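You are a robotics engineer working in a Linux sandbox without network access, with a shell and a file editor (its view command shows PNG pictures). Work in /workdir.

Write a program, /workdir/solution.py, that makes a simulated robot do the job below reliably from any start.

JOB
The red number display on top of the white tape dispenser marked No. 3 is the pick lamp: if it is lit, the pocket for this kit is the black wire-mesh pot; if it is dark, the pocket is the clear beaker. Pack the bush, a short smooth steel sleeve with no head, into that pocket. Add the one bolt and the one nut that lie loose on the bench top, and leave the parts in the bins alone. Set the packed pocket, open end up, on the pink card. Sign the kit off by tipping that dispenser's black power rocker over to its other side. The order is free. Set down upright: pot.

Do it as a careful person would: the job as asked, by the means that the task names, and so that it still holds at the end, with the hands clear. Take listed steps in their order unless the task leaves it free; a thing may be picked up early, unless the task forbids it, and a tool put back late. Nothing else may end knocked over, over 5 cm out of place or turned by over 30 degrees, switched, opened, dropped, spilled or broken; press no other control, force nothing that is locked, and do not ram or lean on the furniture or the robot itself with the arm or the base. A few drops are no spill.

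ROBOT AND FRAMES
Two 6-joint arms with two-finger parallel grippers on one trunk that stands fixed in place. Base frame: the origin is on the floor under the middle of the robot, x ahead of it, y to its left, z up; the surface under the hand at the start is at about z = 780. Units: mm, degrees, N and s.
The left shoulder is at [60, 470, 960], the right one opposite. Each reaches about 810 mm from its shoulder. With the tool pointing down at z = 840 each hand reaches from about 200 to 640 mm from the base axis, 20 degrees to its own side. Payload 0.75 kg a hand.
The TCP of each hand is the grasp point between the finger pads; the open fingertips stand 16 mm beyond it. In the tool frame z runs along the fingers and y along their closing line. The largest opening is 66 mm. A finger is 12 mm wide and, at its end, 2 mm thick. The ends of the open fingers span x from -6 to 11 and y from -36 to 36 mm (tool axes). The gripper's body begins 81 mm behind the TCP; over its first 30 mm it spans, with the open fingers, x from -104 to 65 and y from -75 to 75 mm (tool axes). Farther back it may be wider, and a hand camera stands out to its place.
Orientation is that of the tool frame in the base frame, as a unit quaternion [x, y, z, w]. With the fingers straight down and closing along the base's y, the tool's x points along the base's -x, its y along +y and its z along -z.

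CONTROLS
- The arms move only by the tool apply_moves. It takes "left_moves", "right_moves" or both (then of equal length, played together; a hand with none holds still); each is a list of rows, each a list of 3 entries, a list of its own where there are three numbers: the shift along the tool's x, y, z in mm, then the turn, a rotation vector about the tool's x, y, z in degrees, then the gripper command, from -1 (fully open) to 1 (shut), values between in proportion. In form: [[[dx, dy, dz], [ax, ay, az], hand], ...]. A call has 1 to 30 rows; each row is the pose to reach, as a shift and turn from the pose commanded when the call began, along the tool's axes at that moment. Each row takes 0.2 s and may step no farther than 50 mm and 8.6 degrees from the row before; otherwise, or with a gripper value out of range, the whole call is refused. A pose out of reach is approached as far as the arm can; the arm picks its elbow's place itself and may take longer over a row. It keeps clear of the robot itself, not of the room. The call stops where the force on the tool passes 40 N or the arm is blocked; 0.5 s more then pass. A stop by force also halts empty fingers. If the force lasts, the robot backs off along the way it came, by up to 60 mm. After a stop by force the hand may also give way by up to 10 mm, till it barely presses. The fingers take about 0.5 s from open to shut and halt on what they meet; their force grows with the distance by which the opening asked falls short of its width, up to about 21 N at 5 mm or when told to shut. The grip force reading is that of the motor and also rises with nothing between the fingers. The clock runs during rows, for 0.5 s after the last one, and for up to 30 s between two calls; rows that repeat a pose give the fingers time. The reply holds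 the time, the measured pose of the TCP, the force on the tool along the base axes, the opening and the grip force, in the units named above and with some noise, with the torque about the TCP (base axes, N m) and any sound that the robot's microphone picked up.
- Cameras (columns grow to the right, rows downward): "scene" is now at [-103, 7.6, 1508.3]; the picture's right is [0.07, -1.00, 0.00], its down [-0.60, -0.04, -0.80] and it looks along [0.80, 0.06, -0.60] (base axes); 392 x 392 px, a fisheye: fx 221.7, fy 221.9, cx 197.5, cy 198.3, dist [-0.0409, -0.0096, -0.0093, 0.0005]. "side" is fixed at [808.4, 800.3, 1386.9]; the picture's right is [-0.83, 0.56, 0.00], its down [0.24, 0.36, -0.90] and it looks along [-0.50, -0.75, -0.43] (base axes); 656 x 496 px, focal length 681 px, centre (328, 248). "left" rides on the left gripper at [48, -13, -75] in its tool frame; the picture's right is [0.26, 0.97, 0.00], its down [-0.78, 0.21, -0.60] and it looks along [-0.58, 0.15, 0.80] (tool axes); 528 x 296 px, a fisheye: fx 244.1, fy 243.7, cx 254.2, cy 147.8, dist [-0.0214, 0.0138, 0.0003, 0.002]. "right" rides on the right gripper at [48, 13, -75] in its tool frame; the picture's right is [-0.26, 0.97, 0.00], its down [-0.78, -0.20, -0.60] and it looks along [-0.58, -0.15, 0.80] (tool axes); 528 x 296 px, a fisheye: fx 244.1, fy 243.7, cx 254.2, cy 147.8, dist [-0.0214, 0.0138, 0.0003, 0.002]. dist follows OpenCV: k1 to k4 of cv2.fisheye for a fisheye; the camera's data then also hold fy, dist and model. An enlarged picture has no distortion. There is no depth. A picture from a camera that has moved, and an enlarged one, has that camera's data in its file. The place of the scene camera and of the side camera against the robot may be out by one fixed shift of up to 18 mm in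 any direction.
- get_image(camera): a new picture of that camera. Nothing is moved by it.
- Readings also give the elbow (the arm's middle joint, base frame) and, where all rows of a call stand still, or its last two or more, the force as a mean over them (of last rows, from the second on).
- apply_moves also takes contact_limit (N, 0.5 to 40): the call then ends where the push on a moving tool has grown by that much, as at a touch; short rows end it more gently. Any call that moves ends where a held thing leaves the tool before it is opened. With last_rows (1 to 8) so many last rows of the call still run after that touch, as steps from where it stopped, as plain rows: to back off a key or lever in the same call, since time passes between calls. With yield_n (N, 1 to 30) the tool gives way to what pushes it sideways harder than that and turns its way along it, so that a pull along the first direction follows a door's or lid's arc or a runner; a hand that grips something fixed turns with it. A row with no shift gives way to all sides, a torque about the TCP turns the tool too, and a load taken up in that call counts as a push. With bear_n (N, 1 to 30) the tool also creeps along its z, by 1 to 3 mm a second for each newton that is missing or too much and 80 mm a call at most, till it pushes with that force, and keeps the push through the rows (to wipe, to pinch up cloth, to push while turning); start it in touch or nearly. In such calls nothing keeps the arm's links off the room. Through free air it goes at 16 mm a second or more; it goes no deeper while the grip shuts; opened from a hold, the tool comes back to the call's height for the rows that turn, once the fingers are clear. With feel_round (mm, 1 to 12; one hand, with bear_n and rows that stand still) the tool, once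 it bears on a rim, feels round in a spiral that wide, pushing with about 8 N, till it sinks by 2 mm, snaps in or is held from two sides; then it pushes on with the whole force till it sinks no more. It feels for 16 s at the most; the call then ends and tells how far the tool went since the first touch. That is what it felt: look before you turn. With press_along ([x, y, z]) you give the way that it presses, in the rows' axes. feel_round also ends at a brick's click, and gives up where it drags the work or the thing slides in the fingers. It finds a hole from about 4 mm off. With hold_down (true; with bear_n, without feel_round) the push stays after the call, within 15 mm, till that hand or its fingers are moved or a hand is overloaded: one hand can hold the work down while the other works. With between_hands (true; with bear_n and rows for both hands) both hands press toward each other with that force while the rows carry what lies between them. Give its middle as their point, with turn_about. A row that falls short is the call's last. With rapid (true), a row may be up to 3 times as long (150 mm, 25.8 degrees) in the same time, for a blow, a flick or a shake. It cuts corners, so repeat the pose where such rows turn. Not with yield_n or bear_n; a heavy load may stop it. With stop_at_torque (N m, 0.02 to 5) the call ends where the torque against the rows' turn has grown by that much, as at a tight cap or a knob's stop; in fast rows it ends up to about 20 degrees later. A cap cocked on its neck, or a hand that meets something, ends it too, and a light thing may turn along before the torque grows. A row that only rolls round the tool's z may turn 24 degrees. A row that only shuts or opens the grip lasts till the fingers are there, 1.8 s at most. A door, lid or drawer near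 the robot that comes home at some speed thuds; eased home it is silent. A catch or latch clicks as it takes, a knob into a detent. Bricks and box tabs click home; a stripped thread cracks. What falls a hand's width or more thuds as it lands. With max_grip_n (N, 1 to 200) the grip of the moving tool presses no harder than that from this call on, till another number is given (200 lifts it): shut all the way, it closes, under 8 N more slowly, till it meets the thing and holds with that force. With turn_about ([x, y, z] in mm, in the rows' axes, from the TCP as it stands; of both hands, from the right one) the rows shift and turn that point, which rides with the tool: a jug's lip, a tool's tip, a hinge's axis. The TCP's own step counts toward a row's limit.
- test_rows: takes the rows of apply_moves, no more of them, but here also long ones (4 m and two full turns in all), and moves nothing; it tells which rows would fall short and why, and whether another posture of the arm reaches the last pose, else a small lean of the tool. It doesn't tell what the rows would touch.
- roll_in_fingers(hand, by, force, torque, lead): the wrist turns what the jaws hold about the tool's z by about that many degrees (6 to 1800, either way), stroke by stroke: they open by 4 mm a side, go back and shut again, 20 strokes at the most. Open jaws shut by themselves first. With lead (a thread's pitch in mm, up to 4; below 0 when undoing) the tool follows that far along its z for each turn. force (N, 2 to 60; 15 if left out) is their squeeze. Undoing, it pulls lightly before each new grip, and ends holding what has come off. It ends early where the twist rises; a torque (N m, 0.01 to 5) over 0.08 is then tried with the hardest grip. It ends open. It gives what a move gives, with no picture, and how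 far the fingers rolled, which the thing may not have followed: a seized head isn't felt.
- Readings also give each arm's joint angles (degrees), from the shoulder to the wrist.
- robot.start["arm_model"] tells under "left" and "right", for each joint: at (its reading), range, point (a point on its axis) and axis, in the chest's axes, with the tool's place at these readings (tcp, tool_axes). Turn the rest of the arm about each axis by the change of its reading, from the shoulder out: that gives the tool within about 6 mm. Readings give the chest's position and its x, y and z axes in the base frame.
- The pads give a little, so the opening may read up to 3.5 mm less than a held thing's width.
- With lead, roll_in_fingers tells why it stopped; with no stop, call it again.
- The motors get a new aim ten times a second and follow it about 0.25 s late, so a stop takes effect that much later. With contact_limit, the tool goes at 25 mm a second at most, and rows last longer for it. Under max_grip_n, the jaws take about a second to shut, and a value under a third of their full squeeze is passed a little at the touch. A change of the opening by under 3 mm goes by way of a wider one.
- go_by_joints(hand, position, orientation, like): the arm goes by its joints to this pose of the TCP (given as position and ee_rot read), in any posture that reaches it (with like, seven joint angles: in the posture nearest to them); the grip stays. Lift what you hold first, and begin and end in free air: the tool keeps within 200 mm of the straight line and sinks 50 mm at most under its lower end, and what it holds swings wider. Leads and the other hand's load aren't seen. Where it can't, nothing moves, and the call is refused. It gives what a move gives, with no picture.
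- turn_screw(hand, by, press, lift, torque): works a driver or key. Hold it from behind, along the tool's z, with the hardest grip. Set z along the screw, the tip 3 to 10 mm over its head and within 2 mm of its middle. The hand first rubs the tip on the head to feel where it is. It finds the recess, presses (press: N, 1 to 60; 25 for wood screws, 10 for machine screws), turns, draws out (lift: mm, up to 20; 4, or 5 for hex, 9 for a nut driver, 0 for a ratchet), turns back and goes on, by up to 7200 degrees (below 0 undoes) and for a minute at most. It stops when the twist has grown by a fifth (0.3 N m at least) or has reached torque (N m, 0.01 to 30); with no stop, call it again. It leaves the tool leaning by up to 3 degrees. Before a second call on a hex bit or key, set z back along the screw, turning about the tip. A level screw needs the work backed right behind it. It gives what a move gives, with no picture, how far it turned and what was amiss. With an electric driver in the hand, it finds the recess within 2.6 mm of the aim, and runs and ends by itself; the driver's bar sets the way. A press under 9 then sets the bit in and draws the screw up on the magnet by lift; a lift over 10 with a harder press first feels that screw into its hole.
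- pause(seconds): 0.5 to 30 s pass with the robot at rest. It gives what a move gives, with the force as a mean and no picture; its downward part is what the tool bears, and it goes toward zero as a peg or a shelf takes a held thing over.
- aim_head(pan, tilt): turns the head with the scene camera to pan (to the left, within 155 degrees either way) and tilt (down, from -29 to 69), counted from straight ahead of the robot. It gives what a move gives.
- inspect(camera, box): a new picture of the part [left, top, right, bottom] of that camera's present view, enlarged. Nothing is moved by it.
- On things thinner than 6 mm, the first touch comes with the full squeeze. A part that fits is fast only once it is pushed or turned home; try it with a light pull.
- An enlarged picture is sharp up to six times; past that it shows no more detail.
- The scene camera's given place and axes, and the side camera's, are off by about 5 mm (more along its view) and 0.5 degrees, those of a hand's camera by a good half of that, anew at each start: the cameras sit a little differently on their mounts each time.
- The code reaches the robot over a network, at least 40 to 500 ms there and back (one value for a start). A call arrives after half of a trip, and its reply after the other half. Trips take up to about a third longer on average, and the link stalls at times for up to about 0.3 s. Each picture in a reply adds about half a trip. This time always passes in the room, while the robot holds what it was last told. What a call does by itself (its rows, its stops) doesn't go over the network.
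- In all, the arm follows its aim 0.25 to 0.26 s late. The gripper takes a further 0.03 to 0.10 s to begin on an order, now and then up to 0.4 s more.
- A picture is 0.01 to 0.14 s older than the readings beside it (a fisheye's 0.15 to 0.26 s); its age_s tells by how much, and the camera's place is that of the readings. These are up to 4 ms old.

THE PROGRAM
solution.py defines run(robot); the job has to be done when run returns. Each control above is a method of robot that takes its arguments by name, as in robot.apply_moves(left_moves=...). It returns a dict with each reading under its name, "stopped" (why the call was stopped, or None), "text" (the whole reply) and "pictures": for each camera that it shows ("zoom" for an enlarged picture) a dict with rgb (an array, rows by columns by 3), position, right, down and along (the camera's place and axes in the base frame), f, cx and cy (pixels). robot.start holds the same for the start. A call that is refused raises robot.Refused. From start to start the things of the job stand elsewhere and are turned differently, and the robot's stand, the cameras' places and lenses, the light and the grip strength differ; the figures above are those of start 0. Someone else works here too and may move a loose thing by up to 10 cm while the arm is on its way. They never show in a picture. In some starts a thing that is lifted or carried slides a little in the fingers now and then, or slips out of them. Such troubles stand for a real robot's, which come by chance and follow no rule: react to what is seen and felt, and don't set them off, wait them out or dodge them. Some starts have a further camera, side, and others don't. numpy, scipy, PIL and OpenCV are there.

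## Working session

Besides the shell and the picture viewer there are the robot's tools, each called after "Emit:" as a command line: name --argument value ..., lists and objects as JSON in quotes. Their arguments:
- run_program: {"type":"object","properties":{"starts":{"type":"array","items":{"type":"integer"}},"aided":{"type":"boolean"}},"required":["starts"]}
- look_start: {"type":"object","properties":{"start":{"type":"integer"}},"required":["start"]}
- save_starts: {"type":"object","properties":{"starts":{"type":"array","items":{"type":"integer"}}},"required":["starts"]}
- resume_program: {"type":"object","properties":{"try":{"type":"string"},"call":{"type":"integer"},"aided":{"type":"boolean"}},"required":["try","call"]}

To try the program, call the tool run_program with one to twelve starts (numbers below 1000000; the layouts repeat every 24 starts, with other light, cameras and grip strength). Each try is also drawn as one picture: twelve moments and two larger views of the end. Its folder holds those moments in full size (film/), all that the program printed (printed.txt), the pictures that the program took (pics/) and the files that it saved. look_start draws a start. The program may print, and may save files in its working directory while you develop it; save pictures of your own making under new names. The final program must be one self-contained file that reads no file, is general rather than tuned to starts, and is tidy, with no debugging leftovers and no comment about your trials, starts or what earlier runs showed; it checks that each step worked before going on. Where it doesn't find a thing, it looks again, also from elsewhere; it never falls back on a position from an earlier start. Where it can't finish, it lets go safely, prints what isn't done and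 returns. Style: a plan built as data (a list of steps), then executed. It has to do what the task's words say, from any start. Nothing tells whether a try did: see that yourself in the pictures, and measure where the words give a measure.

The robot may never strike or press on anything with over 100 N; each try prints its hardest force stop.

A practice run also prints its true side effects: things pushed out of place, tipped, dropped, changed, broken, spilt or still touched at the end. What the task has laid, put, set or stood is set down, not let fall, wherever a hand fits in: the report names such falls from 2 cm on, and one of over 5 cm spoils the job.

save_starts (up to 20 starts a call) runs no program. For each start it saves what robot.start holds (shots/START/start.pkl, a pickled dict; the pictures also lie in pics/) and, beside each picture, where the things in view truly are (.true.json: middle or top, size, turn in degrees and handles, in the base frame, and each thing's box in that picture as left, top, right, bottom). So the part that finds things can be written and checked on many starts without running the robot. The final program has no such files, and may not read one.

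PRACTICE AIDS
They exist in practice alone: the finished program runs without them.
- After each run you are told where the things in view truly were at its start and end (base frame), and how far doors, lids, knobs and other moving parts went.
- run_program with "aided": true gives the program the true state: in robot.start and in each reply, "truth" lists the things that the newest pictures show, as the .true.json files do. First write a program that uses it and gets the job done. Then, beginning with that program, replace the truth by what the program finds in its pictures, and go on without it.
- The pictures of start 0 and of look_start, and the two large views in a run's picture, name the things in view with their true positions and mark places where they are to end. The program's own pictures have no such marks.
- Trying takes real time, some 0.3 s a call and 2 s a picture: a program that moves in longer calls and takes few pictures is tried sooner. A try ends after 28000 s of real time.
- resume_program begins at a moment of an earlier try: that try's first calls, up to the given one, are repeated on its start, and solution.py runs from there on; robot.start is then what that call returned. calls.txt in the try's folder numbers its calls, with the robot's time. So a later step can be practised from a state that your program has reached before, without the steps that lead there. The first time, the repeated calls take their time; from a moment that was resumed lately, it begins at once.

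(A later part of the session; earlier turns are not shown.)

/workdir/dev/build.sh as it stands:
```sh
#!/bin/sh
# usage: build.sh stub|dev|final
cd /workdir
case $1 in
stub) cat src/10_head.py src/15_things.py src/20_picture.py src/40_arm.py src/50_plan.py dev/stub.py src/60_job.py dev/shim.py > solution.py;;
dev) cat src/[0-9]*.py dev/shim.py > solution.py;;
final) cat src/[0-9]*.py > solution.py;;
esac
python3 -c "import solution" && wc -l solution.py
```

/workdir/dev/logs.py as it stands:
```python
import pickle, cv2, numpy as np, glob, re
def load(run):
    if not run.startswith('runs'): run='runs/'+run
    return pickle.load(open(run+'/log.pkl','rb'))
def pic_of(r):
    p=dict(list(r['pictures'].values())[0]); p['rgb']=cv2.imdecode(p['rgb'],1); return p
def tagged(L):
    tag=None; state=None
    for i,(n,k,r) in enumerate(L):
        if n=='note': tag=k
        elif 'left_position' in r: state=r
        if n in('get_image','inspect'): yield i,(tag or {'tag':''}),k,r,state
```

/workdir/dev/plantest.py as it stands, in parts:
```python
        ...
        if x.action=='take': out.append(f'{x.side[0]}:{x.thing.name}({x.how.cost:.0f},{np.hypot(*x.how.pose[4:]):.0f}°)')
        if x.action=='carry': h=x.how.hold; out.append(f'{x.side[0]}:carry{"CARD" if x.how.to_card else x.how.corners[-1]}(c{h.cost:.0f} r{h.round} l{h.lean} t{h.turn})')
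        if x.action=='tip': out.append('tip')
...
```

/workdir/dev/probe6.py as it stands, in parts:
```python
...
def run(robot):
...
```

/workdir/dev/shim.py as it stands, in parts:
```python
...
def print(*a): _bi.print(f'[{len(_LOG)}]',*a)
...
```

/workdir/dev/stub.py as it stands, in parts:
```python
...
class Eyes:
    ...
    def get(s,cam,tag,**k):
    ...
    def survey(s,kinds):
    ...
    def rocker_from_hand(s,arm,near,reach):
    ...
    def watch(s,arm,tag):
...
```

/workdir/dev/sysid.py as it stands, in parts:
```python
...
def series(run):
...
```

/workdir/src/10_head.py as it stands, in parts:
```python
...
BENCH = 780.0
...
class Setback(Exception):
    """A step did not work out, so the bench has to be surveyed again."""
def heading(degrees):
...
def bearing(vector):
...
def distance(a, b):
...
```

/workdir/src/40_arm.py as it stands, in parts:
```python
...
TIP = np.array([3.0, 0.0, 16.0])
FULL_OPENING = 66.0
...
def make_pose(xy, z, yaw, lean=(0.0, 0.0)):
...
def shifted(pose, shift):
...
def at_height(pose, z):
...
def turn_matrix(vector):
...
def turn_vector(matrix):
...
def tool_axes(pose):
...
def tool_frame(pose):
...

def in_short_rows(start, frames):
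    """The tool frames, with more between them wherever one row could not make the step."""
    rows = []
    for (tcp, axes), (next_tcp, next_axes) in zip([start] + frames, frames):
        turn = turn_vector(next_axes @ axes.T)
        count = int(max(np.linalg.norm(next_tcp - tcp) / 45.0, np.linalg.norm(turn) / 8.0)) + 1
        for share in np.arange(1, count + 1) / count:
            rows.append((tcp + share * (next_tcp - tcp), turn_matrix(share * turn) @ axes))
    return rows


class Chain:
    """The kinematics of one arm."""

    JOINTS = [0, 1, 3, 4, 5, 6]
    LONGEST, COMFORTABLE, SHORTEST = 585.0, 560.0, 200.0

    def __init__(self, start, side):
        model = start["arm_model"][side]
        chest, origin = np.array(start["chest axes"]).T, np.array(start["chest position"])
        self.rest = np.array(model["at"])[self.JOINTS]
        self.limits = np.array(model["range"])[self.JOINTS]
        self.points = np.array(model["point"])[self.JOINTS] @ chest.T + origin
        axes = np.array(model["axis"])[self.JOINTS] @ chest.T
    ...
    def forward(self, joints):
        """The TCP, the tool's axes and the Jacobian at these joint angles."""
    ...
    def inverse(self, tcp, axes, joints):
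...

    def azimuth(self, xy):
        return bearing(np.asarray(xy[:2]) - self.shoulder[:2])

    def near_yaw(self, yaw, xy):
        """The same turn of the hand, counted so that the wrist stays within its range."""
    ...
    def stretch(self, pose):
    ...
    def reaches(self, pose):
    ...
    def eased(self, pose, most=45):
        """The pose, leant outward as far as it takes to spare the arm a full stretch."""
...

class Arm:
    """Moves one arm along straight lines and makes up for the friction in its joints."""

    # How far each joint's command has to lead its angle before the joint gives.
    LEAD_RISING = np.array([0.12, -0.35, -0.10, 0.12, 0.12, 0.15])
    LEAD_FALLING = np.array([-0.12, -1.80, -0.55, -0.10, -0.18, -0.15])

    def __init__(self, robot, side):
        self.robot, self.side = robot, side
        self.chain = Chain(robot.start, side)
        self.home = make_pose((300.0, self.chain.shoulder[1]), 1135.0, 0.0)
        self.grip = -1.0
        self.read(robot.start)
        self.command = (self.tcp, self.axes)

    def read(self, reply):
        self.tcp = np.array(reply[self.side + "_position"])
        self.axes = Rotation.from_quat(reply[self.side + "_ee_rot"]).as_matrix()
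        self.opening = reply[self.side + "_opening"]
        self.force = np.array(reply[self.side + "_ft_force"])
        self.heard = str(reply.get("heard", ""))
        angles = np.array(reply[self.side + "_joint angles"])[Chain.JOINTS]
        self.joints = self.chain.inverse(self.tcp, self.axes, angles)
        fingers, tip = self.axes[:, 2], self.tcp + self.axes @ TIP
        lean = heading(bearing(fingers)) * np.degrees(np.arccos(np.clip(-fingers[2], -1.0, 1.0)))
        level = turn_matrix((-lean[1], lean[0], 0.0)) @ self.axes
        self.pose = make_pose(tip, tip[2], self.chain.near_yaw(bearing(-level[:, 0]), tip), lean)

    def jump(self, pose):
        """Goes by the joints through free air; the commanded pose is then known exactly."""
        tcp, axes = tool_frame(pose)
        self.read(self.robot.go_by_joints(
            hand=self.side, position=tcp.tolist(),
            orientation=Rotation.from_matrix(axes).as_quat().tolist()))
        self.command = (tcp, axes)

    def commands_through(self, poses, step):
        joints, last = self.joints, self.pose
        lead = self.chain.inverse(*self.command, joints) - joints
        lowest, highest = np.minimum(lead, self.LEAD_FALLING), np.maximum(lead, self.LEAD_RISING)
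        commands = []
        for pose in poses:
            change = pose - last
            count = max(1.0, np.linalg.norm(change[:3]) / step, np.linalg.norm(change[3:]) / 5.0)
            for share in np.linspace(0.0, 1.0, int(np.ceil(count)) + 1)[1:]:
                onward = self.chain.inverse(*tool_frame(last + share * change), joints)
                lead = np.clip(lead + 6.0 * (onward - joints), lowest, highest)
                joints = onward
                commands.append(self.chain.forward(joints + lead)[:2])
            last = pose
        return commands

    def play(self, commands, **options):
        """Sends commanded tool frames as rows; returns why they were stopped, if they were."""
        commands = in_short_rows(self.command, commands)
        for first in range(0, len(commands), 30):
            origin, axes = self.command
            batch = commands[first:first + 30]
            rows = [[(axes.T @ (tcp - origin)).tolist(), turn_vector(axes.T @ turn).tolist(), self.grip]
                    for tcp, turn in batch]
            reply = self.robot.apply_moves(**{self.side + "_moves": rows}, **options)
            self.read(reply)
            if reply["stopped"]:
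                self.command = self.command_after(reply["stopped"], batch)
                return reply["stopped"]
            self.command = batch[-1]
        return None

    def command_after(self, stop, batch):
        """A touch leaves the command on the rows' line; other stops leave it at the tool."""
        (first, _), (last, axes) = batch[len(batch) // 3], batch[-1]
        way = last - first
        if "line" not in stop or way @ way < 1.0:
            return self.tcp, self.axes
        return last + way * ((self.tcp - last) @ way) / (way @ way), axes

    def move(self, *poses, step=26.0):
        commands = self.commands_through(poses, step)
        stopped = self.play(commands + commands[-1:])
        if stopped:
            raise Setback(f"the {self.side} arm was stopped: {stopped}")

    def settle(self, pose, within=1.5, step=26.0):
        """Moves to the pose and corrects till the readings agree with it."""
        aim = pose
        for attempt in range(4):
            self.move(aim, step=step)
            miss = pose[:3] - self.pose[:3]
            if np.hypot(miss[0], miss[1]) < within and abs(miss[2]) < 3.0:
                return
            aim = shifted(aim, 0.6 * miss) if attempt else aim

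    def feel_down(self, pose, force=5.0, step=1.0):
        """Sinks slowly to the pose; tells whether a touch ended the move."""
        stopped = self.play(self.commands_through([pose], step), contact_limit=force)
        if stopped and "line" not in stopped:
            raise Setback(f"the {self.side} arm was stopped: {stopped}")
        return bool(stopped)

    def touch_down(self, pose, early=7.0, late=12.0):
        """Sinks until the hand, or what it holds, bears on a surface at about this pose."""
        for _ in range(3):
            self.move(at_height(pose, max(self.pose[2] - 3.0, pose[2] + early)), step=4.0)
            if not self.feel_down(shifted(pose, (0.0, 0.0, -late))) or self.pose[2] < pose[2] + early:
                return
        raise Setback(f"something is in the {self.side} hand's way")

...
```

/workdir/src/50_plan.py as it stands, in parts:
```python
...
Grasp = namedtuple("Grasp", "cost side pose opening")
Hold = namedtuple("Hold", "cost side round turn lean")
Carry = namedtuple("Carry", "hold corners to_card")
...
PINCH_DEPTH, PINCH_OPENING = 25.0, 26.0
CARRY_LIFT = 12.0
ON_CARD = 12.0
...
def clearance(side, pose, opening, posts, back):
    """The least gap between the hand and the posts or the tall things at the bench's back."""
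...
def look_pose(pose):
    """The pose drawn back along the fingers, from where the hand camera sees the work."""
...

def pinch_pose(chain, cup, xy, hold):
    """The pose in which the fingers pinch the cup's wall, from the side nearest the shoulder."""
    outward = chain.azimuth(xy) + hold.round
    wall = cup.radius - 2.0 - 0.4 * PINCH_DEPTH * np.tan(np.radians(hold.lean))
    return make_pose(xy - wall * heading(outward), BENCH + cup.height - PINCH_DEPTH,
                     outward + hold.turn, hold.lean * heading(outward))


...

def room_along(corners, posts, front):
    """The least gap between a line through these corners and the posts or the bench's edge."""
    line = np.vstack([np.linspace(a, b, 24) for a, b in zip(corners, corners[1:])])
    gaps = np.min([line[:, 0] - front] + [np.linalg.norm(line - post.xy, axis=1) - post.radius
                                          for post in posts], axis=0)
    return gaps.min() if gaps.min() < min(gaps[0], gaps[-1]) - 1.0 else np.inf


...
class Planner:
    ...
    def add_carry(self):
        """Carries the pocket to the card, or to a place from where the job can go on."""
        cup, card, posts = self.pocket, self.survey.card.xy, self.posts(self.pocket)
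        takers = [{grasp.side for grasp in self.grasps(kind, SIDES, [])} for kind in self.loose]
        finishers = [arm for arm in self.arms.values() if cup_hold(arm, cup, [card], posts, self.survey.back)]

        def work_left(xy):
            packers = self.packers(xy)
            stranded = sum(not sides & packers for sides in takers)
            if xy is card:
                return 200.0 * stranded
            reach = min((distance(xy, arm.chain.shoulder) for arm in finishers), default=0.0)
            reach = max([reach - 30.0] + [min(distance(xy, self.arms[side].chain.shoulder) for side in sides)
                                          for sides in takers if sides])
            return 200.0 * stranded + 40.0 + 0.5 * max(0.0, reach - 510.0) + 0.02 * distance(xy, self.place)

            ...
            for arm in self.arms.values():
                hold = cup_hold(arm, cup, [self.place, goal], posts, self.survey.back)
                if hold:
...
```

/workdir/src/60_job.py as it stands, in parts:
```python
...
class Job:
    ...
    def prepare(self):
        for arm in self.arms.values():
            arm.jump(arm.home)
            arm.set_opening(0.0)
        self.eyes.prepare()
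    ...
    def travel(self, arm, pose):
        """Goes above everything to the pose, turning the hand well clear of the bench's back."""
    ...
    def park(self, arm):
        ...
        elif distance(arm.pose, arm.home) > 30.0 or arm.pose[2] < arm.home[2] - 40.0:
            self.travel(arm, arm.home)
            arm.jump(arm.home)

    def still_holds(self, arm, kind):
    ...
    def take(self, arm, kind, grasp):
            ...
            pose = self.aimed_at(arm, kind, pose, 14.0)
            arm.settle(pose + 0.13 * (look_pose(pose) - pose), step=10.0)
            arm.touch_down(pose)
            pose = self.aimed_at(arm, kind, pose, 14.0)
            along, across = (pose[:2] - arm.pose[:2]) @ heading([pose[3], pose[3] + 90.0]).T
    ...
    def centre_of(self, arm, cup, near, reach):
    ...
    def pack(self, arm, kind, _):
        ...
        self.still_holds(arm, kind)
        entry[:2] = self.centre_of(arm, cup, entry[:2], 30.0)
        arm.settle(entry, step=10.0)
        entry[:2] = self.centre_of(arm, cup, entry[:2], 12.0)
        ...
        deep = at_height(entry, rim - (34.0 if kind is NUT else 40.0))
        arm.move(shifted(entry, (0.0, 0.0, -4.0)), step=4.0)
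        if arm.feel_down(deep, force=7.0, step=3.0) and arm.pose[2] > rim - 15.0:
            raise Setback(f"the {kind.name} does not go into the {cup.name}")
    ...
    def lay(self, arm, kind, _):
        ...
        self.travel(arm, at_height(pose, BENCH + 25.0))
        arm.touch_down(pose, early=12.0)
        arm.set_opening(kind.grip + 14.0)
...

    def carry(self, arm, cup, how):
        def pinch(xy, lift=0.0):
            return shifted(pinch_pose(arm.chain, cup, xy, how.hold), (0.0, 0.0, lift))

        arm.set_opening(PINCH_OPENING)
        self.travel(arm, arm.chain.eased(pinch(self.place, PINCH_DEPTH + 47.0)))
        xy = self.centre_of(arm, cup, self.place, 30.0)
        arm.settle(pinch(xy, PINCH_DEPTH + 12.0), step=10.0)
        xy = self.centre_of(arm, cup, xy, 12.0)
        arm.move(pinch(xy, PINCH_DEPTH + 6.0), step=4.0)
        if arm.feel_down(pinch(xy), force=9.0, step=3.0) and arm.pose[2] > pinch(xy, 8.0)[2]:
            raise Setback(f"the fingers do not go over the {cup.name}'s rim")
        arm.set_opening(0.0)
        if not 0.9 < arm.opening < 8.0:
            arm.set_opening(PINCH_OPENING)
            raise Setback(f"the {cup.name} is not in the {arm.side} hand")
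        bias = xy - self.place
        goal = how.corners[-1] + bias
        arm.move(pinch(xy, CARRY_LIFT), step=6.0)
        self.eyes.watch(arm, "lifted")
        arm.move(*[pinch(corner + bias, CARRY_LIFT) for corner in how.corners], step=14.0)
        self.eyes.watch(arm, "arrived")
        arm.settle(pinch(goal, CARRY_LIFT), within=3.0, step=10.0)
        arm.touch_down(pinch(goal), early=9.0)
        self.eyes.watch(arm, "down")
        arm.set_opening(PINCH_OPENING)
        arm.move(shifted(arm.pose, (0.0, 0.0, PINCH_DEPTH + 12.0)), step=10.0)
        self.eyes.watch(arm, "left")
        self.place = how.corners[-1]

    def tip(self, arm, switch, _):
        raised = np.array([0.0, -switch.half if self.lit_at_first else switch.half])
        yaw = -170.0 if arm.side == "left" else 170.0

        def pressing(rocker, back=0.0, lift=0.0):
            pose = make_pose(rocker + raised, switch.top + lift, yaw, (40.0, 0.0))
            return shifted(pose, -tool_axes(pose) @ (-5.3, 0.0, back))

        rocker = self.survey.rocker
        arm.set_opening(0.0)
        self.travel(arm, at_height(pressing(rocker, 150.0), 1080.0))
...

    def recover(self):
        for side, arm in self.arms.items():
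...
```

```bash
cd /workdir; python3 -W ignore - <<'E'
import sys; sys.path.insert(0,'dev')
from sysid import *
for run in('010_start25','010_start26','010_start27'):
    S=series(run)
    for b in range(3):
        D=S[2+b*28:2+b*28+27]
        q,dq,lead,tau,tcp=[np.array([x[k] for x in D]) for k in(2,3,4,5,6)]
        s=''
        for j in (1,2,4):
            X=np.c_[tau[:,j],np.ones(len(D))]; c=np.linalg.lstsq(X,lead[:,j],rcond=None)[0]
            s+=' | j%d k %.2f off %5.2f res %.2f tau %5.2f..%4.2f lead %5.2f..%5.2f'%(j,*c,np.std(X@c-lead[:,j]),tau[:,j].min(),tau[:,j].max(),lead[:,j].min(),lead[:,j].max())
        print(run[-2:],b,s)
S=series('010_start25')
for x in S[58:85]: print(x[0],'z %.1f'%x[6][2],'dq',x[3][[0,1,2,4]],'lead',x[4][[0,1,2,4]],'tau',x[5][[0,1,2,4]])
E
```

```text
25 0  | j1 k 0.37 off -0.63 res 0.14 tau -3.24..2.13 lead -1.95.. 0.26 | j2 k 0.20 off -0.41 res 0.11 tau -2.76..2.50 lead -1.22.. 0.15 | j4 k 0.62 off  0.10 res 0.08 tau -0.38..0.36 lead -0.26.. 0.46
25 1  | j1 k 0.36 off -0.97 res 0.20 tau -4.24..2.85 lead -2.35.. 0.01 | j2 k 0.22 off -0.41 res 0.16 tau -2.91..2.43 lead -1.25.. 0.42 | j4 k 0.81 off  0.10 res 0.10 tau -0.36..0.38 lead -0.37.. 0.46
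25 2  | j1 k 0.36 off -1.13 res 0.19 tau -4.57..2.80 lead -2.84..-0.04 | j2 k 0.25 off -0.47 res 0.20 tau -2.94..2.37 lead -1.43.. 0.34 | j4 k 0.71 off  0.17 res 0.13 tau -0.36..0.35 lead -0.29.. 0.68
26 0  | j1 k 0.37 off -0.65 res 0.16 tau -4.05..2.22 lead -1.94.. 0.13 | j2 k 0.20 off -0.36 res 0.09 tau -3.32..2.47 lead -1.12.. 0.18 | j4 k 0.66 off  0.08 res 0.06 tau -0.38..0.39 lead -0.24.. 0.45
26 1  | j1 k 0.37 off -0.99 res 0.19 tau -4.35..2.40 lead -2.51..-0.08 | j2 k 0.19 off -0.35 res 0.09 tau -3.12..2.41 lead -1.04.. 0.20 | j4 k 0.61 off  0.08 res 0.06 tau -0.39..0.36 lead -0.24.. 0.37
26 2  | j1 k 0.36 off -1.09 res 0.16 tau -4.48..2.75 lead -2.78..-0.20 | j2 k 0.21 off -0.48 res 0.14 tau -2.96..2.32 lead -1.21.. 0.19 | j4 k 0.50 off  0.14 res 0.10 tau -0.37..0.37 lead -0.22.. 0.46
27 0  | j1 k 0.36 off -0.75 res 0.15 tau -3.56..2.24 lead -2.09.. 0.06 | j2 k 0.20 off -0.24 res 0.08 tau -2.68..2.23 lead -0.82.. 0.26 | j4 k 0.69 off -0.06 res 0.09 tau -0.47..0.43 lead -0.48.. 0.36
27 1  | j1 k 0.35 off -1.07 res 0.20 tau -4.75..2.94 lead -2.61..-0.11 | j2 k 0.20 off -0.25 res 0.10 tau -2.95..2.22 lead -0.93.. 0.32 | j4 k 0.68 off -0.08 res 0.08 tau -0.45..0.45 lead -0.50.. 0.33
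27 2  | j1 k 0.37 off -1.25 res 0.23 tau -4.68..2.78 lead -2.94..-0.16 | j2 k 0.23 off -0.28 res 0.18 tau -2.64..2.05 lead -0.98.. 0.43 | j4 k 0.65 off -0.06 res 0.11 tau -0.44..0.43 lead -0.58.. 0.36
62 z 933.3 dq [ 0.02  0.91  5.25 -6.83] lead [-0.04 -0.28 -0.02  0.05] tau [-0.58  2.04  2.04 -0.34]
63 z 927.5 dq [-0.02  0.14  0.86 -0.85] lead [-0.01 -0.29 -0.17  0.05] tau [ 0.01  2.17  2.01 -0.33]
64 z 925.7 dq [ 0.01  0.07  0.22 -0.29] lead [-0.02 -0.29 -0.12  0.  ] tau [ 0.08  2.8   2.37 -0.35]
65 z 922.7 dq [ 0.05  0.03  0.53 -0.35] lead [-0.08 -0.25 -0.39  0.02] tau [ 0.43  2.57  1.02 -0.24]
66 z 923.8 dq [-0.06  0.   -0.21  0.87] lead [-0.02 -0.51 -1.27  0.5 ] tau [-0.08  0.77 -2.51  0.33]
67 z 932.0 dq [ 0.02  0.03 -1.62  1.6 ] lead [-0.04 -0.77 -0.77  0.26] tau [-0.29  1.24 -1.47  0.24]
68 z 937.1 dq [-0.02 -0.03 -0.93  1.21] lead [-0.02 -0.94 -1.04  0.43] tau [ 0.24  0.24 -2.33  0.31]
69 z 945.5 dq [-0.    0.05 -1.7   1.65] lead [-0.02 -1.14 -0.6   0.2 ] tau [-0.11 -0.03 -2.58  0.34]
70 z 950.5 dq [-0.    0.02 -0.98  1.32] lead [-0.02 -1.26 -0.96  0.33] tau [ 0.28 -0.31 -2.35  0.34]
71 z 956.8 dq [-0.    0.08 -1.34  1.41] lead [-0.01 -1.4  -1.04  0.4 ] tau [-0.49 -0.48 -2.13  0.35]
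72 z 955.2 dq [ 0.03 -0.09  0.44 -1.12] lead [-0.04 -1.25 -0.08  0.04] tau [-0.01 -0.1   1.76 -0.32]
73 z 949.6 dq [-0.   -0.02  1.1  -1.24] lead [-0.04 -1.14  0.19 -0.18] tau [ 0.11  0.33  1.92 -0.34]
74 z 943.0 dq [-0.02  0.07  1.14 -1.31] lead [-0.02 -1.07  0.34 -0.29] tau [ 0.38  1.12  2.07 -0.36]
75 z 935.4 dq [-0.   -0.03  1.52 -1.48] lead [-0.01 -0.85  0.03 -0.21] tau [ 0.38  0.61  1.95 -0.33]
76 z 928.4 dq [-0.01  0.03  1.3  -1.43] lead [-0.   -0.65 -0.13 -0.14] tau [ 0.46  1.63  1.5  -0.26]
77 z 924.6 dq [ 0.03 -0.02  0.76 -1.25] lead [-0.04 -0.37  0.19 -0.23] tau [ 0.33  2.13  2.16 -0.34]
78 z 920.3 dq [-0.02  0.55 -0.14  0.1 ] lead [-0.02 -0.18 -0.97  0.24] tau [-0.17  1.55 -2.67  0.34]
79 z 920.0 dq [ 0.01  0.8  -1.36  0.56] lead [-0.03 -0.23 -0.95  0.26] tau [ 0.3   2.15 -2.15  0.32]
80 z 919.5 dq [-0.    0.57 -0.93  0.35] lead [-0.03 -0.04 -1.4   0.52] tau [-0.18  2.3  -2.14  0.35]
81 z 918.4 dq [ 0.01  0.08  0.08 -0.05] lead [-0.04 -0.88 -0.1  -0.04] tau [-0.37  1.02  2.01 -0.29]
82 z 912.3 dq [-0.01 -0.14  1.43 -0.78] lead [-0.03 -1.5  -0.19  0.15] tau [-0.22 -0.22  2.01 -0.36]
83 z 907.1 dq [ 0.02 -0.04  1.09 -0.43] lead [-0.04 -2.19  0.04  0.  ] tau [ 0.24 -2.82  1.58 -0.32]
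84 z 901.5 dq [-0.02 -0.07  1.23 -0.5 ] lead [-0.02 -2.84  0.09 -0.07] tau [ 0.33 -4.03  1.55 -0.31]
85 z 902.0 dq [-0.02 -0.79  1.31 -0.52] lead [-0.   -2.76  0.04 -0.1 ] tau [ 0.3  -4.17  1.53 -0.35]
86 z 893.0 dq [ 0.   -0.09  1.89 -3.08] lead [-0.   -1.62  0.18 -0.1 ] tau [ 0.03 -0.88  1.8  -0.34]
87 z 897.5 dq [ 0.02 -0.12 -0.62  2.38] lead [-0.02 -2.44 -1.42  0.68] tau [-0.08 -4.37 -2.85  0.33]
88 z 917.1 dq [-0.02 -0.81 -2.37  3.33] lead [ 0.   -2.48 -1.43  0.57] tau [ 0.04 -4.57 -2.94  0.32]
```

```bash
cd /workdir; python3 - <<'E'
s=open('src/40_arm.py').read()
s=s.replace("585.0, 560.0, 200.0","566.0, 545.0, 200.0")
a=s.index('class Arm:')
s=s[:a]+'''class Arm:
    """Moves one arm along straight lines and makes up for the give and friction of its joints."""

    GIVE = np.array([0.35, 0.365, 0.21, 1.6, 0.7, 0.0])          # degrees per N m
    FRICTION = np.array([0.3, 2.1, 2.0, 0.09, 0.33, 0.0])        # N m

    def __init__(self, robot, side):
        self.robot, self.side = robot, side
        self.chain = Chain(robot.start, side)
        self.home = make_pose((300.0, self.chain.shoulder[1]), 1135.0, 0.0)
        self.grip = -1.0
        self.read(robot.start)

    def read(self, reply):
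        self.tcp = np.array(reply[self.side + "_position"])
        self.axes = Rotation.from_quat(reply[self.side + "_ee_rot"]).as_matrix()
        self.opening = reply[self.side + "_opening"]
        angles = np.array(reply[self.side + "_joint angles"])[Chain.JOINTS]
        self.joints = self.chain.inverse(self.tcp, self.axes, angles)
        self.torques = self.chain.torques(self.joints, np.array(reply[self.side + "_ft_force"]),
                                          np.array(reply[self.side + "_moment"]))
        self.force = np.array(reply[self.side + "_ft_force"])
        self.heard = str(reply.get("heard", ""))
        fingers, tip = self.axes[:, 2], self.tcp + self.axes @ TIP
        lean = heading(bearing(fingers)) * np.degrees(np.arccos(np.clip(-fingers[2], -1.0, 1.0)))
        level = turn_matrix((-lean[1], lean[0], 0.0)) @ self.axes
        self.pose = make_pose(tip, tip[2], self.chain.near_yaw(bearing(-level[:, 0]), tip), lean)

    def commands_through(self, poses, step):
        """Tool frames to command, beginning with the present one, that lead through the poses."""
        joints, torques, last = self.joints, self.torques, self.pose
        commands = [self.command_for(joints, torques)]
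        for pose in poses:
            change = pose - last
            count = max(1.0, np.linalg.norm(change[:3]) / step, np.linalg.norm(change[3:]) / 5.0)
            for share in np.linspace(0.0, 1.0, int(np.ceil(count)) + 1)[1:]:
                onward = self.chain.inverse(*tool_frame(last + share * change), joints)
                lifting = np.array([0.0, 0.006 * (self.chain.radius(onward) - 170.0), 0.4, 0.0, 0.0, 0.0])
                torques = np.clip(torques + 30.0 * (onward - joints), -self.FRICTION - lifting, self.FRICTION)
                joints = onward
                commands.append(self.command_for(joints, torques))
            last = pose
        return commands

    def command_for(self, joints, torques):
        sag = np.array([0.0, 0.0022 * self.chain.radius(joints), 0.35, 0.0, 0.0, 0.0])
        return self.chain.forward(joints + self.GIVE * torques - sag)[:2]

    def send(self, rows, **options):
        reply = self.robot.apply_moves(**{self.side + "_moves": rows}, **options)
        self.read(reply)
        if reply["stopped"]:
            raise Setback(f"the {self.side} arm was stopped: {reply['stopped']}")

    def move(self, *poses, step=26.0):
        commands = in_short_rows(self.commands_through(poses, step))
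        commands += commands[-1:] * 2
        for first in range(0, len(commands) - 1, 30):
            origin, axes = commands[first]
            self.send([[(axes.T @ (tcp - origin)).tolist(), turn_vector(axes.T @ turn).tolist(), self.grip]
                       for tcp, turn in commands[first + 1:first + 31]])

    def settle(self, pose, within=2.0, step=10.0):
        """Moves to the pose and corrects till the readings agree with it."""
        for _ in range(3):
            self.move(pose, step=step)
            if distance(self.pose, pose) < within and abs(self.pose[2] - pose[2]) < 2.0 * within:
                return

    def hold_still(self, rows, **options):
        self.send([[[0.0, 0.0, 0.0], [0.0, 0.0, 0.0], self.grip]] * rows, **options)

    def bear_down(self, force):
        """Creeps straight down for a moment, pushing with this force; tells how far it sank."""
        height = self.pose[2]
        self.hold_still(8, bear_n=force, press_along=(-self.axes[2]).tolist())
        return height - self.pose[2]

    def touch_down(self, height, early=8.0):
        """Sinks until the hand, or what it holds, rests on a surface at about this height."""
        for _ in range(6):
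            if self.bear_down(4.0) < 2.0 and self.pose[2] < height + early:
                return
            if self.pose[2] < height - 15.0:
                break
        raise Setback(f"the {self.side} hand did not meet the bench where it should")

    def lower(self, pose):
        """Sinks to the pose in short moves; tells whether nothing held the hand back."""
        for stage in np.linspace(self.pose, pose, int((self.pose[2] - pose[2]) / 14.0) + 2)[1:]:
            self.move(at_height(pose, stage[2]), step=4.0)
            if self.pose[2] > stage[2] + 6.0:
                return False
        return True

    def set_opening(self, opening):
        self.grip = float(np.clip(1.0 - 2.0 * opening / FULL_OPENING, -1.0, 1.0))
        self.hold_still(3)
'''
s=s.replace('''def in_short_rows(start, frames):''','def in_short_rows(frames):').replace('''    rows = []
    for (tcp, axes), (next_tcp, next_axes) in zip([start] + frames, frames):''','''    rows = frames[:1]
    for (tcp, axes), (next_tcp, next_axes) in zip(frames, frames[1:]):''')
s=s.replace('''    def azimuth(self, xy):''','''    def torques(self, joints, force, moment):
        """What the motors exert beyond the arm's weight, given the force and moment readings."""
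        _, axes, jacobian = self.forward(joints)
        turning = jacobian[3:].T
        at_wrist = np.degrees(jacobian[:3].T) - np.cross(turning, self.hand_length * axes[:, 2])
        return -np.r_[at_wrist[:3] @ force / 1000.0, turning[3:] @ moment]

    def radius(self, joints):
        return distance(self.forward(joints)[0], self.shoulder)

    def azimuth(self, xy):''')
open('src/40_arm.py','w').write(s)

s=open('src/50_plan.py').read()
a=s.index('def pinch_pose'); b=s.index('def room_along')
s=s[:a]+'''def pinch_pose(chain, cup, xy, hold, lift=0.0, hanging=False):
    """The pose that pinches the cup's wall on the side nearest the shoulder.

    The hand leans outward only as far as the reach asks. A cup that hangs from the fingers
    leans with them, so its foot then lies beyond the fingertips.
    """
    outward, wall = chain.azimuth(xy) + hold.round, cup.height - PINCH_DEPTH
    for lean in range(MOST_CUP_LEAN + 1):
        slant = np.radians(lean)
        inward = cup.radius - 2.0 + np.sin(slant) * (wall if hanging else -0.4 * PINCH_DEPTH)
        pose = make_pose(xy - inward * heading(outward), BENCH + wall * np.cos(slant * hanging),
                         outward + hold.turn, lean * heading(outward))
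        if chain.stretch(shifted(pose, (0.0, 0.0, CARRY_LIFT))) < chain.COMFORTABLE + 0.8 * lean:
            break
    return shifted(pose, (0.0, 0.0, lift))


def cup_hold(arm, cup, start, goal, posts, back):
    """The best way for this hand to hold the cup on its way from start to goal, or None."""
    chain, best = arm.chain, None
    for round_, turn in product((0, 25, -25, 50, -50), (90, -90)):
        hold = Hold(0.1 * abs(round_), arm.side, round_, turn)
        if best and hold.cost > best.cost:
            continue
        poses = [pinch_pose(chain, cup, start, hold), pinch_pose(chain, cup, goal, hold, hanging=True)]
        if not all(chain.reaches(shifted(pose, (0.0, 0.0, CARRY_LIFT))) for pose in poses):
            continue
        leans = [np.linalg.norm(pose[4:]) for pose in poses]
        gap = min(clearance(arm.side, pose, PINCH_OPENING, posts, back) for pose in poses)
        cost = hold.cost + 0.8 * leans[0] + 0.25 * leans[1] ** 2 + 1.5 * max(0.0, 12.0 - gap)
        if gap > 1.0 and (best is None or cost < best.cost):
            best = hold._replace(cost=cost)
    return best


'''+s[b:]
s=s.replace('"cost side round turn lean"','"cost side round turn"').replace('CARRY_LIFT = 12.0','CARRY_LIFT, MOST_CUP_LEAN = 16.0, 20')
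s=s.replace('cup_hold(arm, cup, [card], posts','cup_hold(arm, cup, card, card, posts').replace('cup_hold(arm, cup, [self.place, goal], posts','cup_hold(arm, cup, self.place, goal, posts')
s=s.replace('reach - 510.0','reach - 500.0')
open('src/50_plan.py','w').write(s)

s=open('src/60_job.py').read()
s=s.replace('''            arm.jump(arm.home)
            arm.set_opening(0.0)''','''            arm.move(arm.home)
            arm.set_opening(0.0)''').replace('''            self.travel(arm, arm.home)
            arm.jump(arm.home)
''','''            self.travel(arm, arm.home)
''')
s=s.replace('''            arm.settle(pose + 0.13 * (look_pose(pose) - pose), step=10.0)
            arm.touch_down(pose)
''','''            arm.settle(pose + 0.15 * (look_pose(pose) - pose))
            arm.move(at_height(pose, BENCH + 9.0), step=4.0)
            arm.touch_down(BENCH + 2.0)
''').replace(', step=10.0)\n        entry[:2]',')\n        entry[:2]').replace('arm.settle(entry, step=10.0)','arm.settle(entry)')
s=s.replace('''        arm.move(shifted(entry, (0.0, 0.0, -4.0)), step=4.0)
        if arm.feel_down(deep, force=7.0, step=3.0) and arm.pose[2] > rim - 15.0:''','''        if not arm.lower(deep) and arm.pose[2] > rim - 15.0:''')
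s=s.replace('arm.touch_down(pose, early=12.0)','arm.touch_down(BENCH + 8.0)')
a=s.index('    def carry('); b=s.index('    def recover')
s=s[:a]+'''    def carry(self, arm, cup, how):
        def pinch(xy, lift=0.0, hanging=False):
            return pinch_pose(arm.chain, cup, xy, how.hold, lift, hanging)

        arm.set_opening(PINCH_OPENING)
        self.travel(arm, arm.chain.eased(pinch(self.place, PINCH_DEPTH + 47.0)))
        xy = self.centre_of(arm, cup, self.place, 30.0)
        arm.settle(pinch(xy, PINCH_DEPTH + 12.0))
        xy = self.centre_of(arm, cup, xy, 12.0)
        if not arm.lower(pinch(xy)):
            raise Setback(f"the fingers do not go over the {cup.name}'s rim")
        arm.set_opening(0.0)
        if not 0.9 < arm.opening < 8.0:
            arm.set_opening(PINCH_OPENING)
            raise Setback(f"the {cup.name} is not in the {arm.side} hand")
        bias = xy - self.place
        goal = how.corners[-1] + bias
        arm.settle(shifted(arm.pose, (0.0, 0.0, CARRY_LIFT)), within=2.5, step=6.0)
        self.eyes.watch(arm, "lifted")
        for corner in how.corners:
            arm.move(pinch(corner + bias, CARRY_LIFT, True), step=14.0)
        self.eyes.watch(arm, "arrived")
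        arm.move(pinch(goal, 8.0, True), step=4.0)
        arm.touch_down(pinch(goal, 2.0, True)[2], early=10.0)
        self.eyes.watch(arm, "down")
        arm.set_opening(PINCH_OPENING)
        arm.move(pinch(goal, 0.0), pinch(goal, PINCH_DEPTH + 12.0), step=10.0)
        self.eyes.watch(arm, "left")
        self.place = how.corners[-1]

    def tip(self, arm, switch, _):
        raised = np.array([0.0, -switch.half if self.lit_at_first else switch.half])
        rocker = self.survey.rocker
        azimuth = arm.chain.azimuth(rocker)
        stance = arm.chain.eased(make_pose(rocker, switch.top + 10.0, azimuth + np.copysign(160.0, azimuth),
                                           30.0 * heading(azimuth)), 20)

        def pressing(rocker, back=0.0, lift=0.0):
            pose = np.r_[rocker + raised, switch.top + lift, stance[3:]]
            return shifted(pose, -tool_axes(pose) @ (-5.3, 0.0, back))

        arm.set_opening(0.0)
        self.travel(arm, at_height(pressing(rocker, 150.0), 1060.0))
        for back, reach in ((60.0, 25.0), (30.0, 10.0), (14.0, 5.0)):
            arm.settle(pressing(rocker, back, 6.0), step=14.0)
            rocker = self.eyes.rocker_from_hand(arm, rocker, reach)
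            if rocker is None:
                raise Setback("the rocker is not where it was seen")
        arm.settle(pressing(rocker, 0.0, 12.0), within=1.2, step=6.0)
        self.eyes.rocker_from_hand(arm, rocker, 5.0)
        for force in (4.0, 5.0, 6.0, 8.0):
            arm.bear_down(force)
            print("   ", force, arm.heard, arm.force, arm.pose - pressing(rocker))
            if "click" in arm.heard:
                break
        self.eyes.rocker_from_hand(arm, rocker, 5.0)
        arm.move(pressing(rocker, 10.0, 15.0), pressing(rocker, 60.0, 15.0), step=14.0)
        self.eyes.rocker_from_hand(arm, rocker, 5.0)
        arm.move(at_height(pressing(rocker, 150.0), 1060.0))

'''+s[b:]
open('src/60_job.py','w').write(s)
s=open('dev/plantest.py').read().replace(' l{h.lean}','')
open('dev/plantest.py','w').write(s)
E
python3 dev/plantest.py; dev/build.sh stub
```

```text
0 1.1s [ 519. -233.] r:bush(1,0°) r:nut(3,0°) r:bolt(1,0°) r:carryCARD(c0 r0 t90) tip
1 1.9s [470.  14.] l:carry[348.  -3.](c8 r0 t90) r:bolt(4,10°) r:nut(5,10°) r:bush(11,30°) l:carryCARD(c0 r0 t90) tip
2 0.5s [ 459. -219.] r:nut(0,0°) r:bolt(1,0°) r:bush(4,10°) r:carryCARD(c2 r0 t90) tip
3 1.9s [478. -71.] r:carry[348. -75.](c2 r0 t90) r:nut(1,0°) r:bolt(1,0°) r:bush(2,0°) l:carryCARD(c9 r0 t90) tip
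4 0.4s [ 481. -322.] r:bush(1,0°) r:nut(2,0°) r:bolt(3,0°) r:carryCARD(c0 r0 t90) tip
5 0.8s [482.  14.] l:carryCARD(c10 r0 t90) r:nut(0,0°) r:bolt(1,0°) r:bush(2,0°) tip
6 0.8s [480.  60.] l:carryCARD(c4 r0 t90) l:bolt(10,12°) l:nut(7,20°) l:bush(11,40°) tip
7 1.9s [467. -12.] r:carry[323. -13.](c8 r0 t90) r:nut(0,0°) r:bush(3,10°) l:bolt(8,20°) l:carryCARD(c0 r0 t90) tip
8 1.9s [461.  11.] r:carry[448. -50.](c11 r0 t90) r:bush(2,0°) r:bolt(8,30°) r:nut(11,30°) l:carryCARD(c14 r0 t90) tip
9 0.6s [ 459. -156.] r:nut(1,0°) r:bush(2,0°) r:bolt(2,0°) r:carryCARD(c30 r0 t90) tip
10 0.7s [305. -40.] r:nut(1,0°) l:bolt(2,0°) r:bush(2,0°) l:carryCARD(c0 r0 t90) tip
11 1.1s [450. -69.] r:nut(1,0°) r:bolt(2,0°) r:bush(2,0°) r:carry[348.  25.](c0 r0 t90) l:carryCARD(c0 r0 t90) tip
12 0.6s [448. -94.] r:bolt(0,0°) r:nut(0,0°) r:bush(1,0°) r:carryCARD(c2 r0 t90) tip
13 1.4s [ 405. -201.] r:bolt(1,0°) r:bush(2,0°) r:nut(3,10°) r:carryCARD(c9 r0 t90) tip
14 0.6s [423.  32.] l:bush(1,0°) l:bolt(1,0°) l:nut(11,30°) l:carryCARD(c1 r0 t90) tip
15 2.8s [450.  10.] l:carry[323. -50.](c9 r0 t90) r:nut(1,0°) r:bush(2,0°) r:bolt(6,10°) l:carryCARD(c3 r0 t90) tip
16 0.8s [ 335. -205.] r:bush(3,0°) r:nut(4,10°) r:bolt(8,7°) r:carryCARD(c16 r0 t90) tip
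17 0.5s [ 398. -196.] r:bolt(1,0°) r:bush(2,0°) r:nut(4,0°) r:carryCARD(c0 r0 t90) tip
18 0.8s [455.  35.] l:carryCARD(c4 r0 t90) l:nut(1,0°) l:bolt(6,20°) l:bush(10,40°) tip
19 1.2s [471. -98.] r:bolt(1,0°) r:bush(2,0°) r:nut(3,10°) r:carryCARD(c25 r0 t90) tip
20 0.8s [436.  36.] l:carryCARD(c2 r0 t90) l:bolt(2,0°) l:bush(8,30°) l:nut(11,40°) tip
21 0.6s [ 463. -102.] r:bolt(1,0°) r:nut(1,0°) r:bush(5,10°) r:carryCARD(c4 r0 t90) tip
22 0.5s [ 476. -219.] r:bolt(0,0°) r:nut(0,0°) r:bush(5,10°) r:carryCARD(c0 r0 t90) tip
23 0.4s [ 403. -144.] r:nut(1,0°) r:bush(2,0°) r:bolt(8,7°) r:carryCARD(c2 r0 t90) tip
853 solution.py
```

Emit:
run_program --starts '[25,33]' --aided true

```text
start 25: the program crashed; ended at 98 s after 51 calls; force stops 0; side effects: none; picture: runs/011_start25/film.png
truly, at the start (base frame, mm): steel spacer middle [418.0, -187.0, 785.0], turned 88.0 degrees; pen pot middle [470.0, 14.0, 829.0], turned 67.0 degrees; bolt middle [422.0, -82.0, 789.0], turned -89.0 degrees; nut middle [531.0, -115.0, 784.0], turned 105.0 degrees; index card middle [342.0, 181.0, 781.0], turned -68.0 degrees; third dispenser power switch middle [698.0, 229.0, 939.0], turned to 7.0 degrees (shut -7.0, open 7.0); lab beaker middle [493.0, -228.0, 827.0], turned -90.0 degrees
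truly, at the end (base frame, mm): steel spacer middle [418.0, -187.0, 785.0], turned 88.0 degrees; pen pot middle [443.0, 11.0, 829.0], turned 55.0 degrees; bolt middle [423.0, -88.0, 789.0], turned -87.0 degrees; nut middle [531.0, -115.0, 784.0], turned 105.0 degrees; index card middle [342.0, 181.0, 781.0], turned -68.0 degrees; third dispenser power switch middle [698.0, 229.0, 939.0], turned to 7.0 degrees (shut -7.0, open 7.0); lab beaker middle [493.0, -228.0, 827.0], turned -90.0 degrees; pressure roller middle [632.0, -187.0, 793.0], turned -78.0 degrees; third dispenser mode switch middle [698.0, 92.0, 939.0], turned to -7.0 degrees (shut -7.0, open 7.0); third dispenser reel hub middle [750.0, 68.0, 910.0], turned to 0.0 degrees (shut 0.0, open 360.0); third dispenser long length key middle [698.0, 147.0, 936.0], slid to -0.0 (shut 0.0, open 2.0); tape roll middle [757.0, 68.0, 909.0], turned 180.0 degrees; third dispenser short length key middle [698.0, 166.0, 936.0], slid to -0.0 (shut 0.0, open 2.0); third tape dispenser middle [740.0, 152.0, 857.0], turned 180.0 degrees; third dispenser tab length key middle [698.0, 185.0, 936.0], slid to -0.0 (shut 0.0, open 2.0); third dispenser feed key middle [698.0, 204.0, 936.0], slid to -0.0 (shut 0.0, open 2.0)
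truly, parts that move: third dispenser power switch turns from -7 (shut) to 7 (open) degrees: 7 at the start, 7 to 7 on the way, 7 at the end; third dispenser mode switch turns from -7 (shut) to 7 (open) degrees: -7 at the start, -7 to -7 on the way, -7 at the end; third dispenser long length key slides from 0 (shut) to 2 (open) mm: -0 at the start, -0 to -0 on the way, -0 at the end; third dispenser short length key slides from 0 (shut) to 2 (open) mm: -0 at the start, -0 to -0 on the way, -0 at the end; third dispenser tab length key slides from 0 (shut) to 2 (open) mm: -0 at the start, -0 to -0 on the way, -0 at the end; third dispenser feed key slides from 0 (shut) to 2 (open) mm: -0 at the start, -0 to -0 on the way, -0 at the end; third dispenser reel hub turns from 0 (shut) to 360 (open) degrees: 0 at the start, 0 to 0 on the way, 0 at the end; pressure roller wheel turns from 0 (shut) to 360 (open) degrees: 1.3 at the start, 1.3 to 1.3 on the way, 1.3 at the end
[22] left hand: carry the pot
[36]     lifted [473.0, 10.0, 853.0] 13 [794.0, 912.0] 3.5 [-1.9  1.9 -9.3]
[42]     arrived [346.0, -1.0, 843.0] 3 [791.0, 894.0] 3.5 [ 14.3 -21.5  -2.5]
[47]     down [351.0, -1.0, 831.0] 3 [780.0, 881.0] 3.5 [0.  0.2 9.3]
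[51]     left [352.0, -3.0, 829.0] 0 [780.0, 878.0] 25.6 [-1.7  1.6 -8.9]
[51] right hand: take the bolt
[69] the bolt is not in the right hand
Traceback (most recent call last):
  File "solution.py", line 852, in run
    try: _run(_Logged(robot))
         ~~~~^^^^^^^^^^^^^^^^
  File "solution.py", line 833, in run
    job.recover()
    ~~~~~~~~~~~^^
  File "solution.py", line 818, in recover
    self.park(arm)
    ~~~~~~~~~^^^^^
  File "solution.py", line 664, in park
    self.travel(arm, arm.home)
    ~~~~~~~~~~~^^^^^^^^^^^^^^^
  File "solution.py", line 648, in travel
    self.rise(arm)
    ~~~~~~~~~^^^^^
  File "solution.py", line 644, in rise
    arm.move(arm.chain.eased(at_height(arm.pose, TRAVEL)))
    ~~~~~~~~^^^^^^^^^^^^^^^^^^^^^^^^^^^^^^^^^^^^^^^^^^^^^^
  File "solution.py", line 281, in move
    self.send([[(axes.T @ (tcp - origin)).tolist(), turn_vector(axes.T @ turn).tolist(), self.grip]
    ~~~~~~~~~^^^^^^^^^^^^^^^^^^^^^^^^^^^^^^^^^^^^^^^^^^^^^^^^^^^^^^^^^^^^^^^^^^^^^^^^^^^^^^^^^^^^^^
  File "solution.py", line 274, in send
    raise Setback(f"the {self.side} arm was stopped: {reply['stopped']}")
<run_path>.Setback: the right arm was stopped: stopped in row 1 (right hand): the held thing left the tool; the commanded pose is now the measured one

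start 33: the program ran to its end; ended at 265 s after 178 calls; force stops 0; side effects: none; picture: runs/011_start33/film.png
truly, at the start (base frame, mm): steel spacer middle [445.0, -339.0, 785.0], turned -54.0 degrees; pen pot middle [459.0, -156.0, 829.0], turned -67.0 degrees; bolt middle [340.0, -134.0, 789.0], turned -50.0 degrees; nut middle [356.0, -340.0, 784.0], turned -1.0 degrees; index card middle [452.0, 26.0, 781.0], turned 124.0 degrees; third dispenser power switch middle [698.0, 279.0, 939.0], turned to 7.0 degrees (shut -7.0, open 7.0)
truly, at the end (base frame, mm): steel spacer middle [453.0, 38.0, 791.0], turned 41.0 degrees; pen pot middle [445.0, 29.0, 831.0], turned -64.0 degrees; bolt middle [449.0, 17.0, 794.0], turned -147.0 degrees; nut middle [435.0, 42.0, 790.0], turned 71.0 degrees; index card middle [449.0, 33.0, 781.0], turned 124.0 degrees; third dispenser power switch middle [698.0, 279.0, 939.0], turned to -7.0 degrees (shut -7.0, open 7.0); lab beaker middle [493.0, -439.0, 827.0], turned -90.0 degrees
truly, parts that move: third dispenser power switch turns from -7 (shut) to 7 (open) degrees: 7 at the start, -7 to 7 on the way, -7 at the end; pressure roller wheel turns from 0 (shut) to 360 (open) degrees: 1.3 at the start, 1.3 to 1.3 on the way, 1.3 at the end; third dispenser mode switch turns from -7 (shut) to 7 (open) degrees: -7 at the start, -7 to -7 on the way, -7 at the end; third dispenser reel hub turns from 0 (shut) to 360 (open) degrees: 0 at the start, 0 to 0 on the way, -0 at the end; third dispenser long length key slides from 0 (shut) to 2 (open) mm: -0 at the start, -0 to -0 on the way, -0 at the end; third dispenser short length key slides from 0 (shut) to 2 (open) mm: -0 at the start,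 -0 to -0 on the way, -0 at the end; third dispenser tab length key slides from 0 (shut) to 2 (open) mm: -0 at the start, -0 to -0 on the way, -0 at the end; third dispenser feed key slides from 0 (shut) to 2 (open) mm: -0 at the start, -0 to -0 on the way, -0 at the end
[22] right hand: take the nut
[38] right hand: pack the nut
[55] right hand: take the bush
[72] right hand: pack the bush
[89] right hand: take the bolt
[106] right hand: pack the bolt
[123] right hand: carry the pot
[138]     lifted [456.0, -152.0, 844.0] 1 [794.0, 894.0] 2.1 [ -0.8   0.4 -10.5]
[144]     arrived [440.0, 23.0, 850.0] 11 [792.0, 908.0] 2.1 [-11.4 -15.4  -1. ]
[149]     down [439.0, 26.0, 837.0] 11 [780.0, 895.0] 2.1 [-4.7 -4.2  6.1]
[153]     left [438.0, 27.0, 831.0] 0 [782.0, 880.0] 26.4 [-0.7 -2.1 -8.5]
[153] left hand: tip the rocker
[173]     4.0  [5.  0.  5.8] [ 2.7 -0.9 -4.1 -0.1  0.5 -0.1]
[174]     5.0  [ 4.5 -1.1  8.8] [ 3.9 -2.4 -5.  -0.3  1.3 -0.4]
[175]     6.0  [12.1 -4.3 11.7] [ 4.8 -3.4 -5.  -0.2  1.8 -0.6]
[176]     8.0  [ 8.5 -3.6 11.8] [ 5.5 -4.  -5.1 -0.2  2.2 -0.7]
[194] left hand: carry the pot
[208]     lifted [436.0, 20.0, 849.0] 6 [796.0, 902.0] 2.1 [ 0.7  0.5 -9.8]
[214]     arrived [448.0, 24.0, 853.0] 7 [799.0, 908.0] 2.1 [-3.1  5.1 -6.9]
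[219]     down [446.0, 26.0, 835.0] 6 [781.0, 889.0] 2.0 [-2.6  2.9  9.3]
[223]     left [445.0, 29.0, 831.0] 0 [782.0, 880.0] 26.2 [ 3.6 -2.9 -6.2]
```

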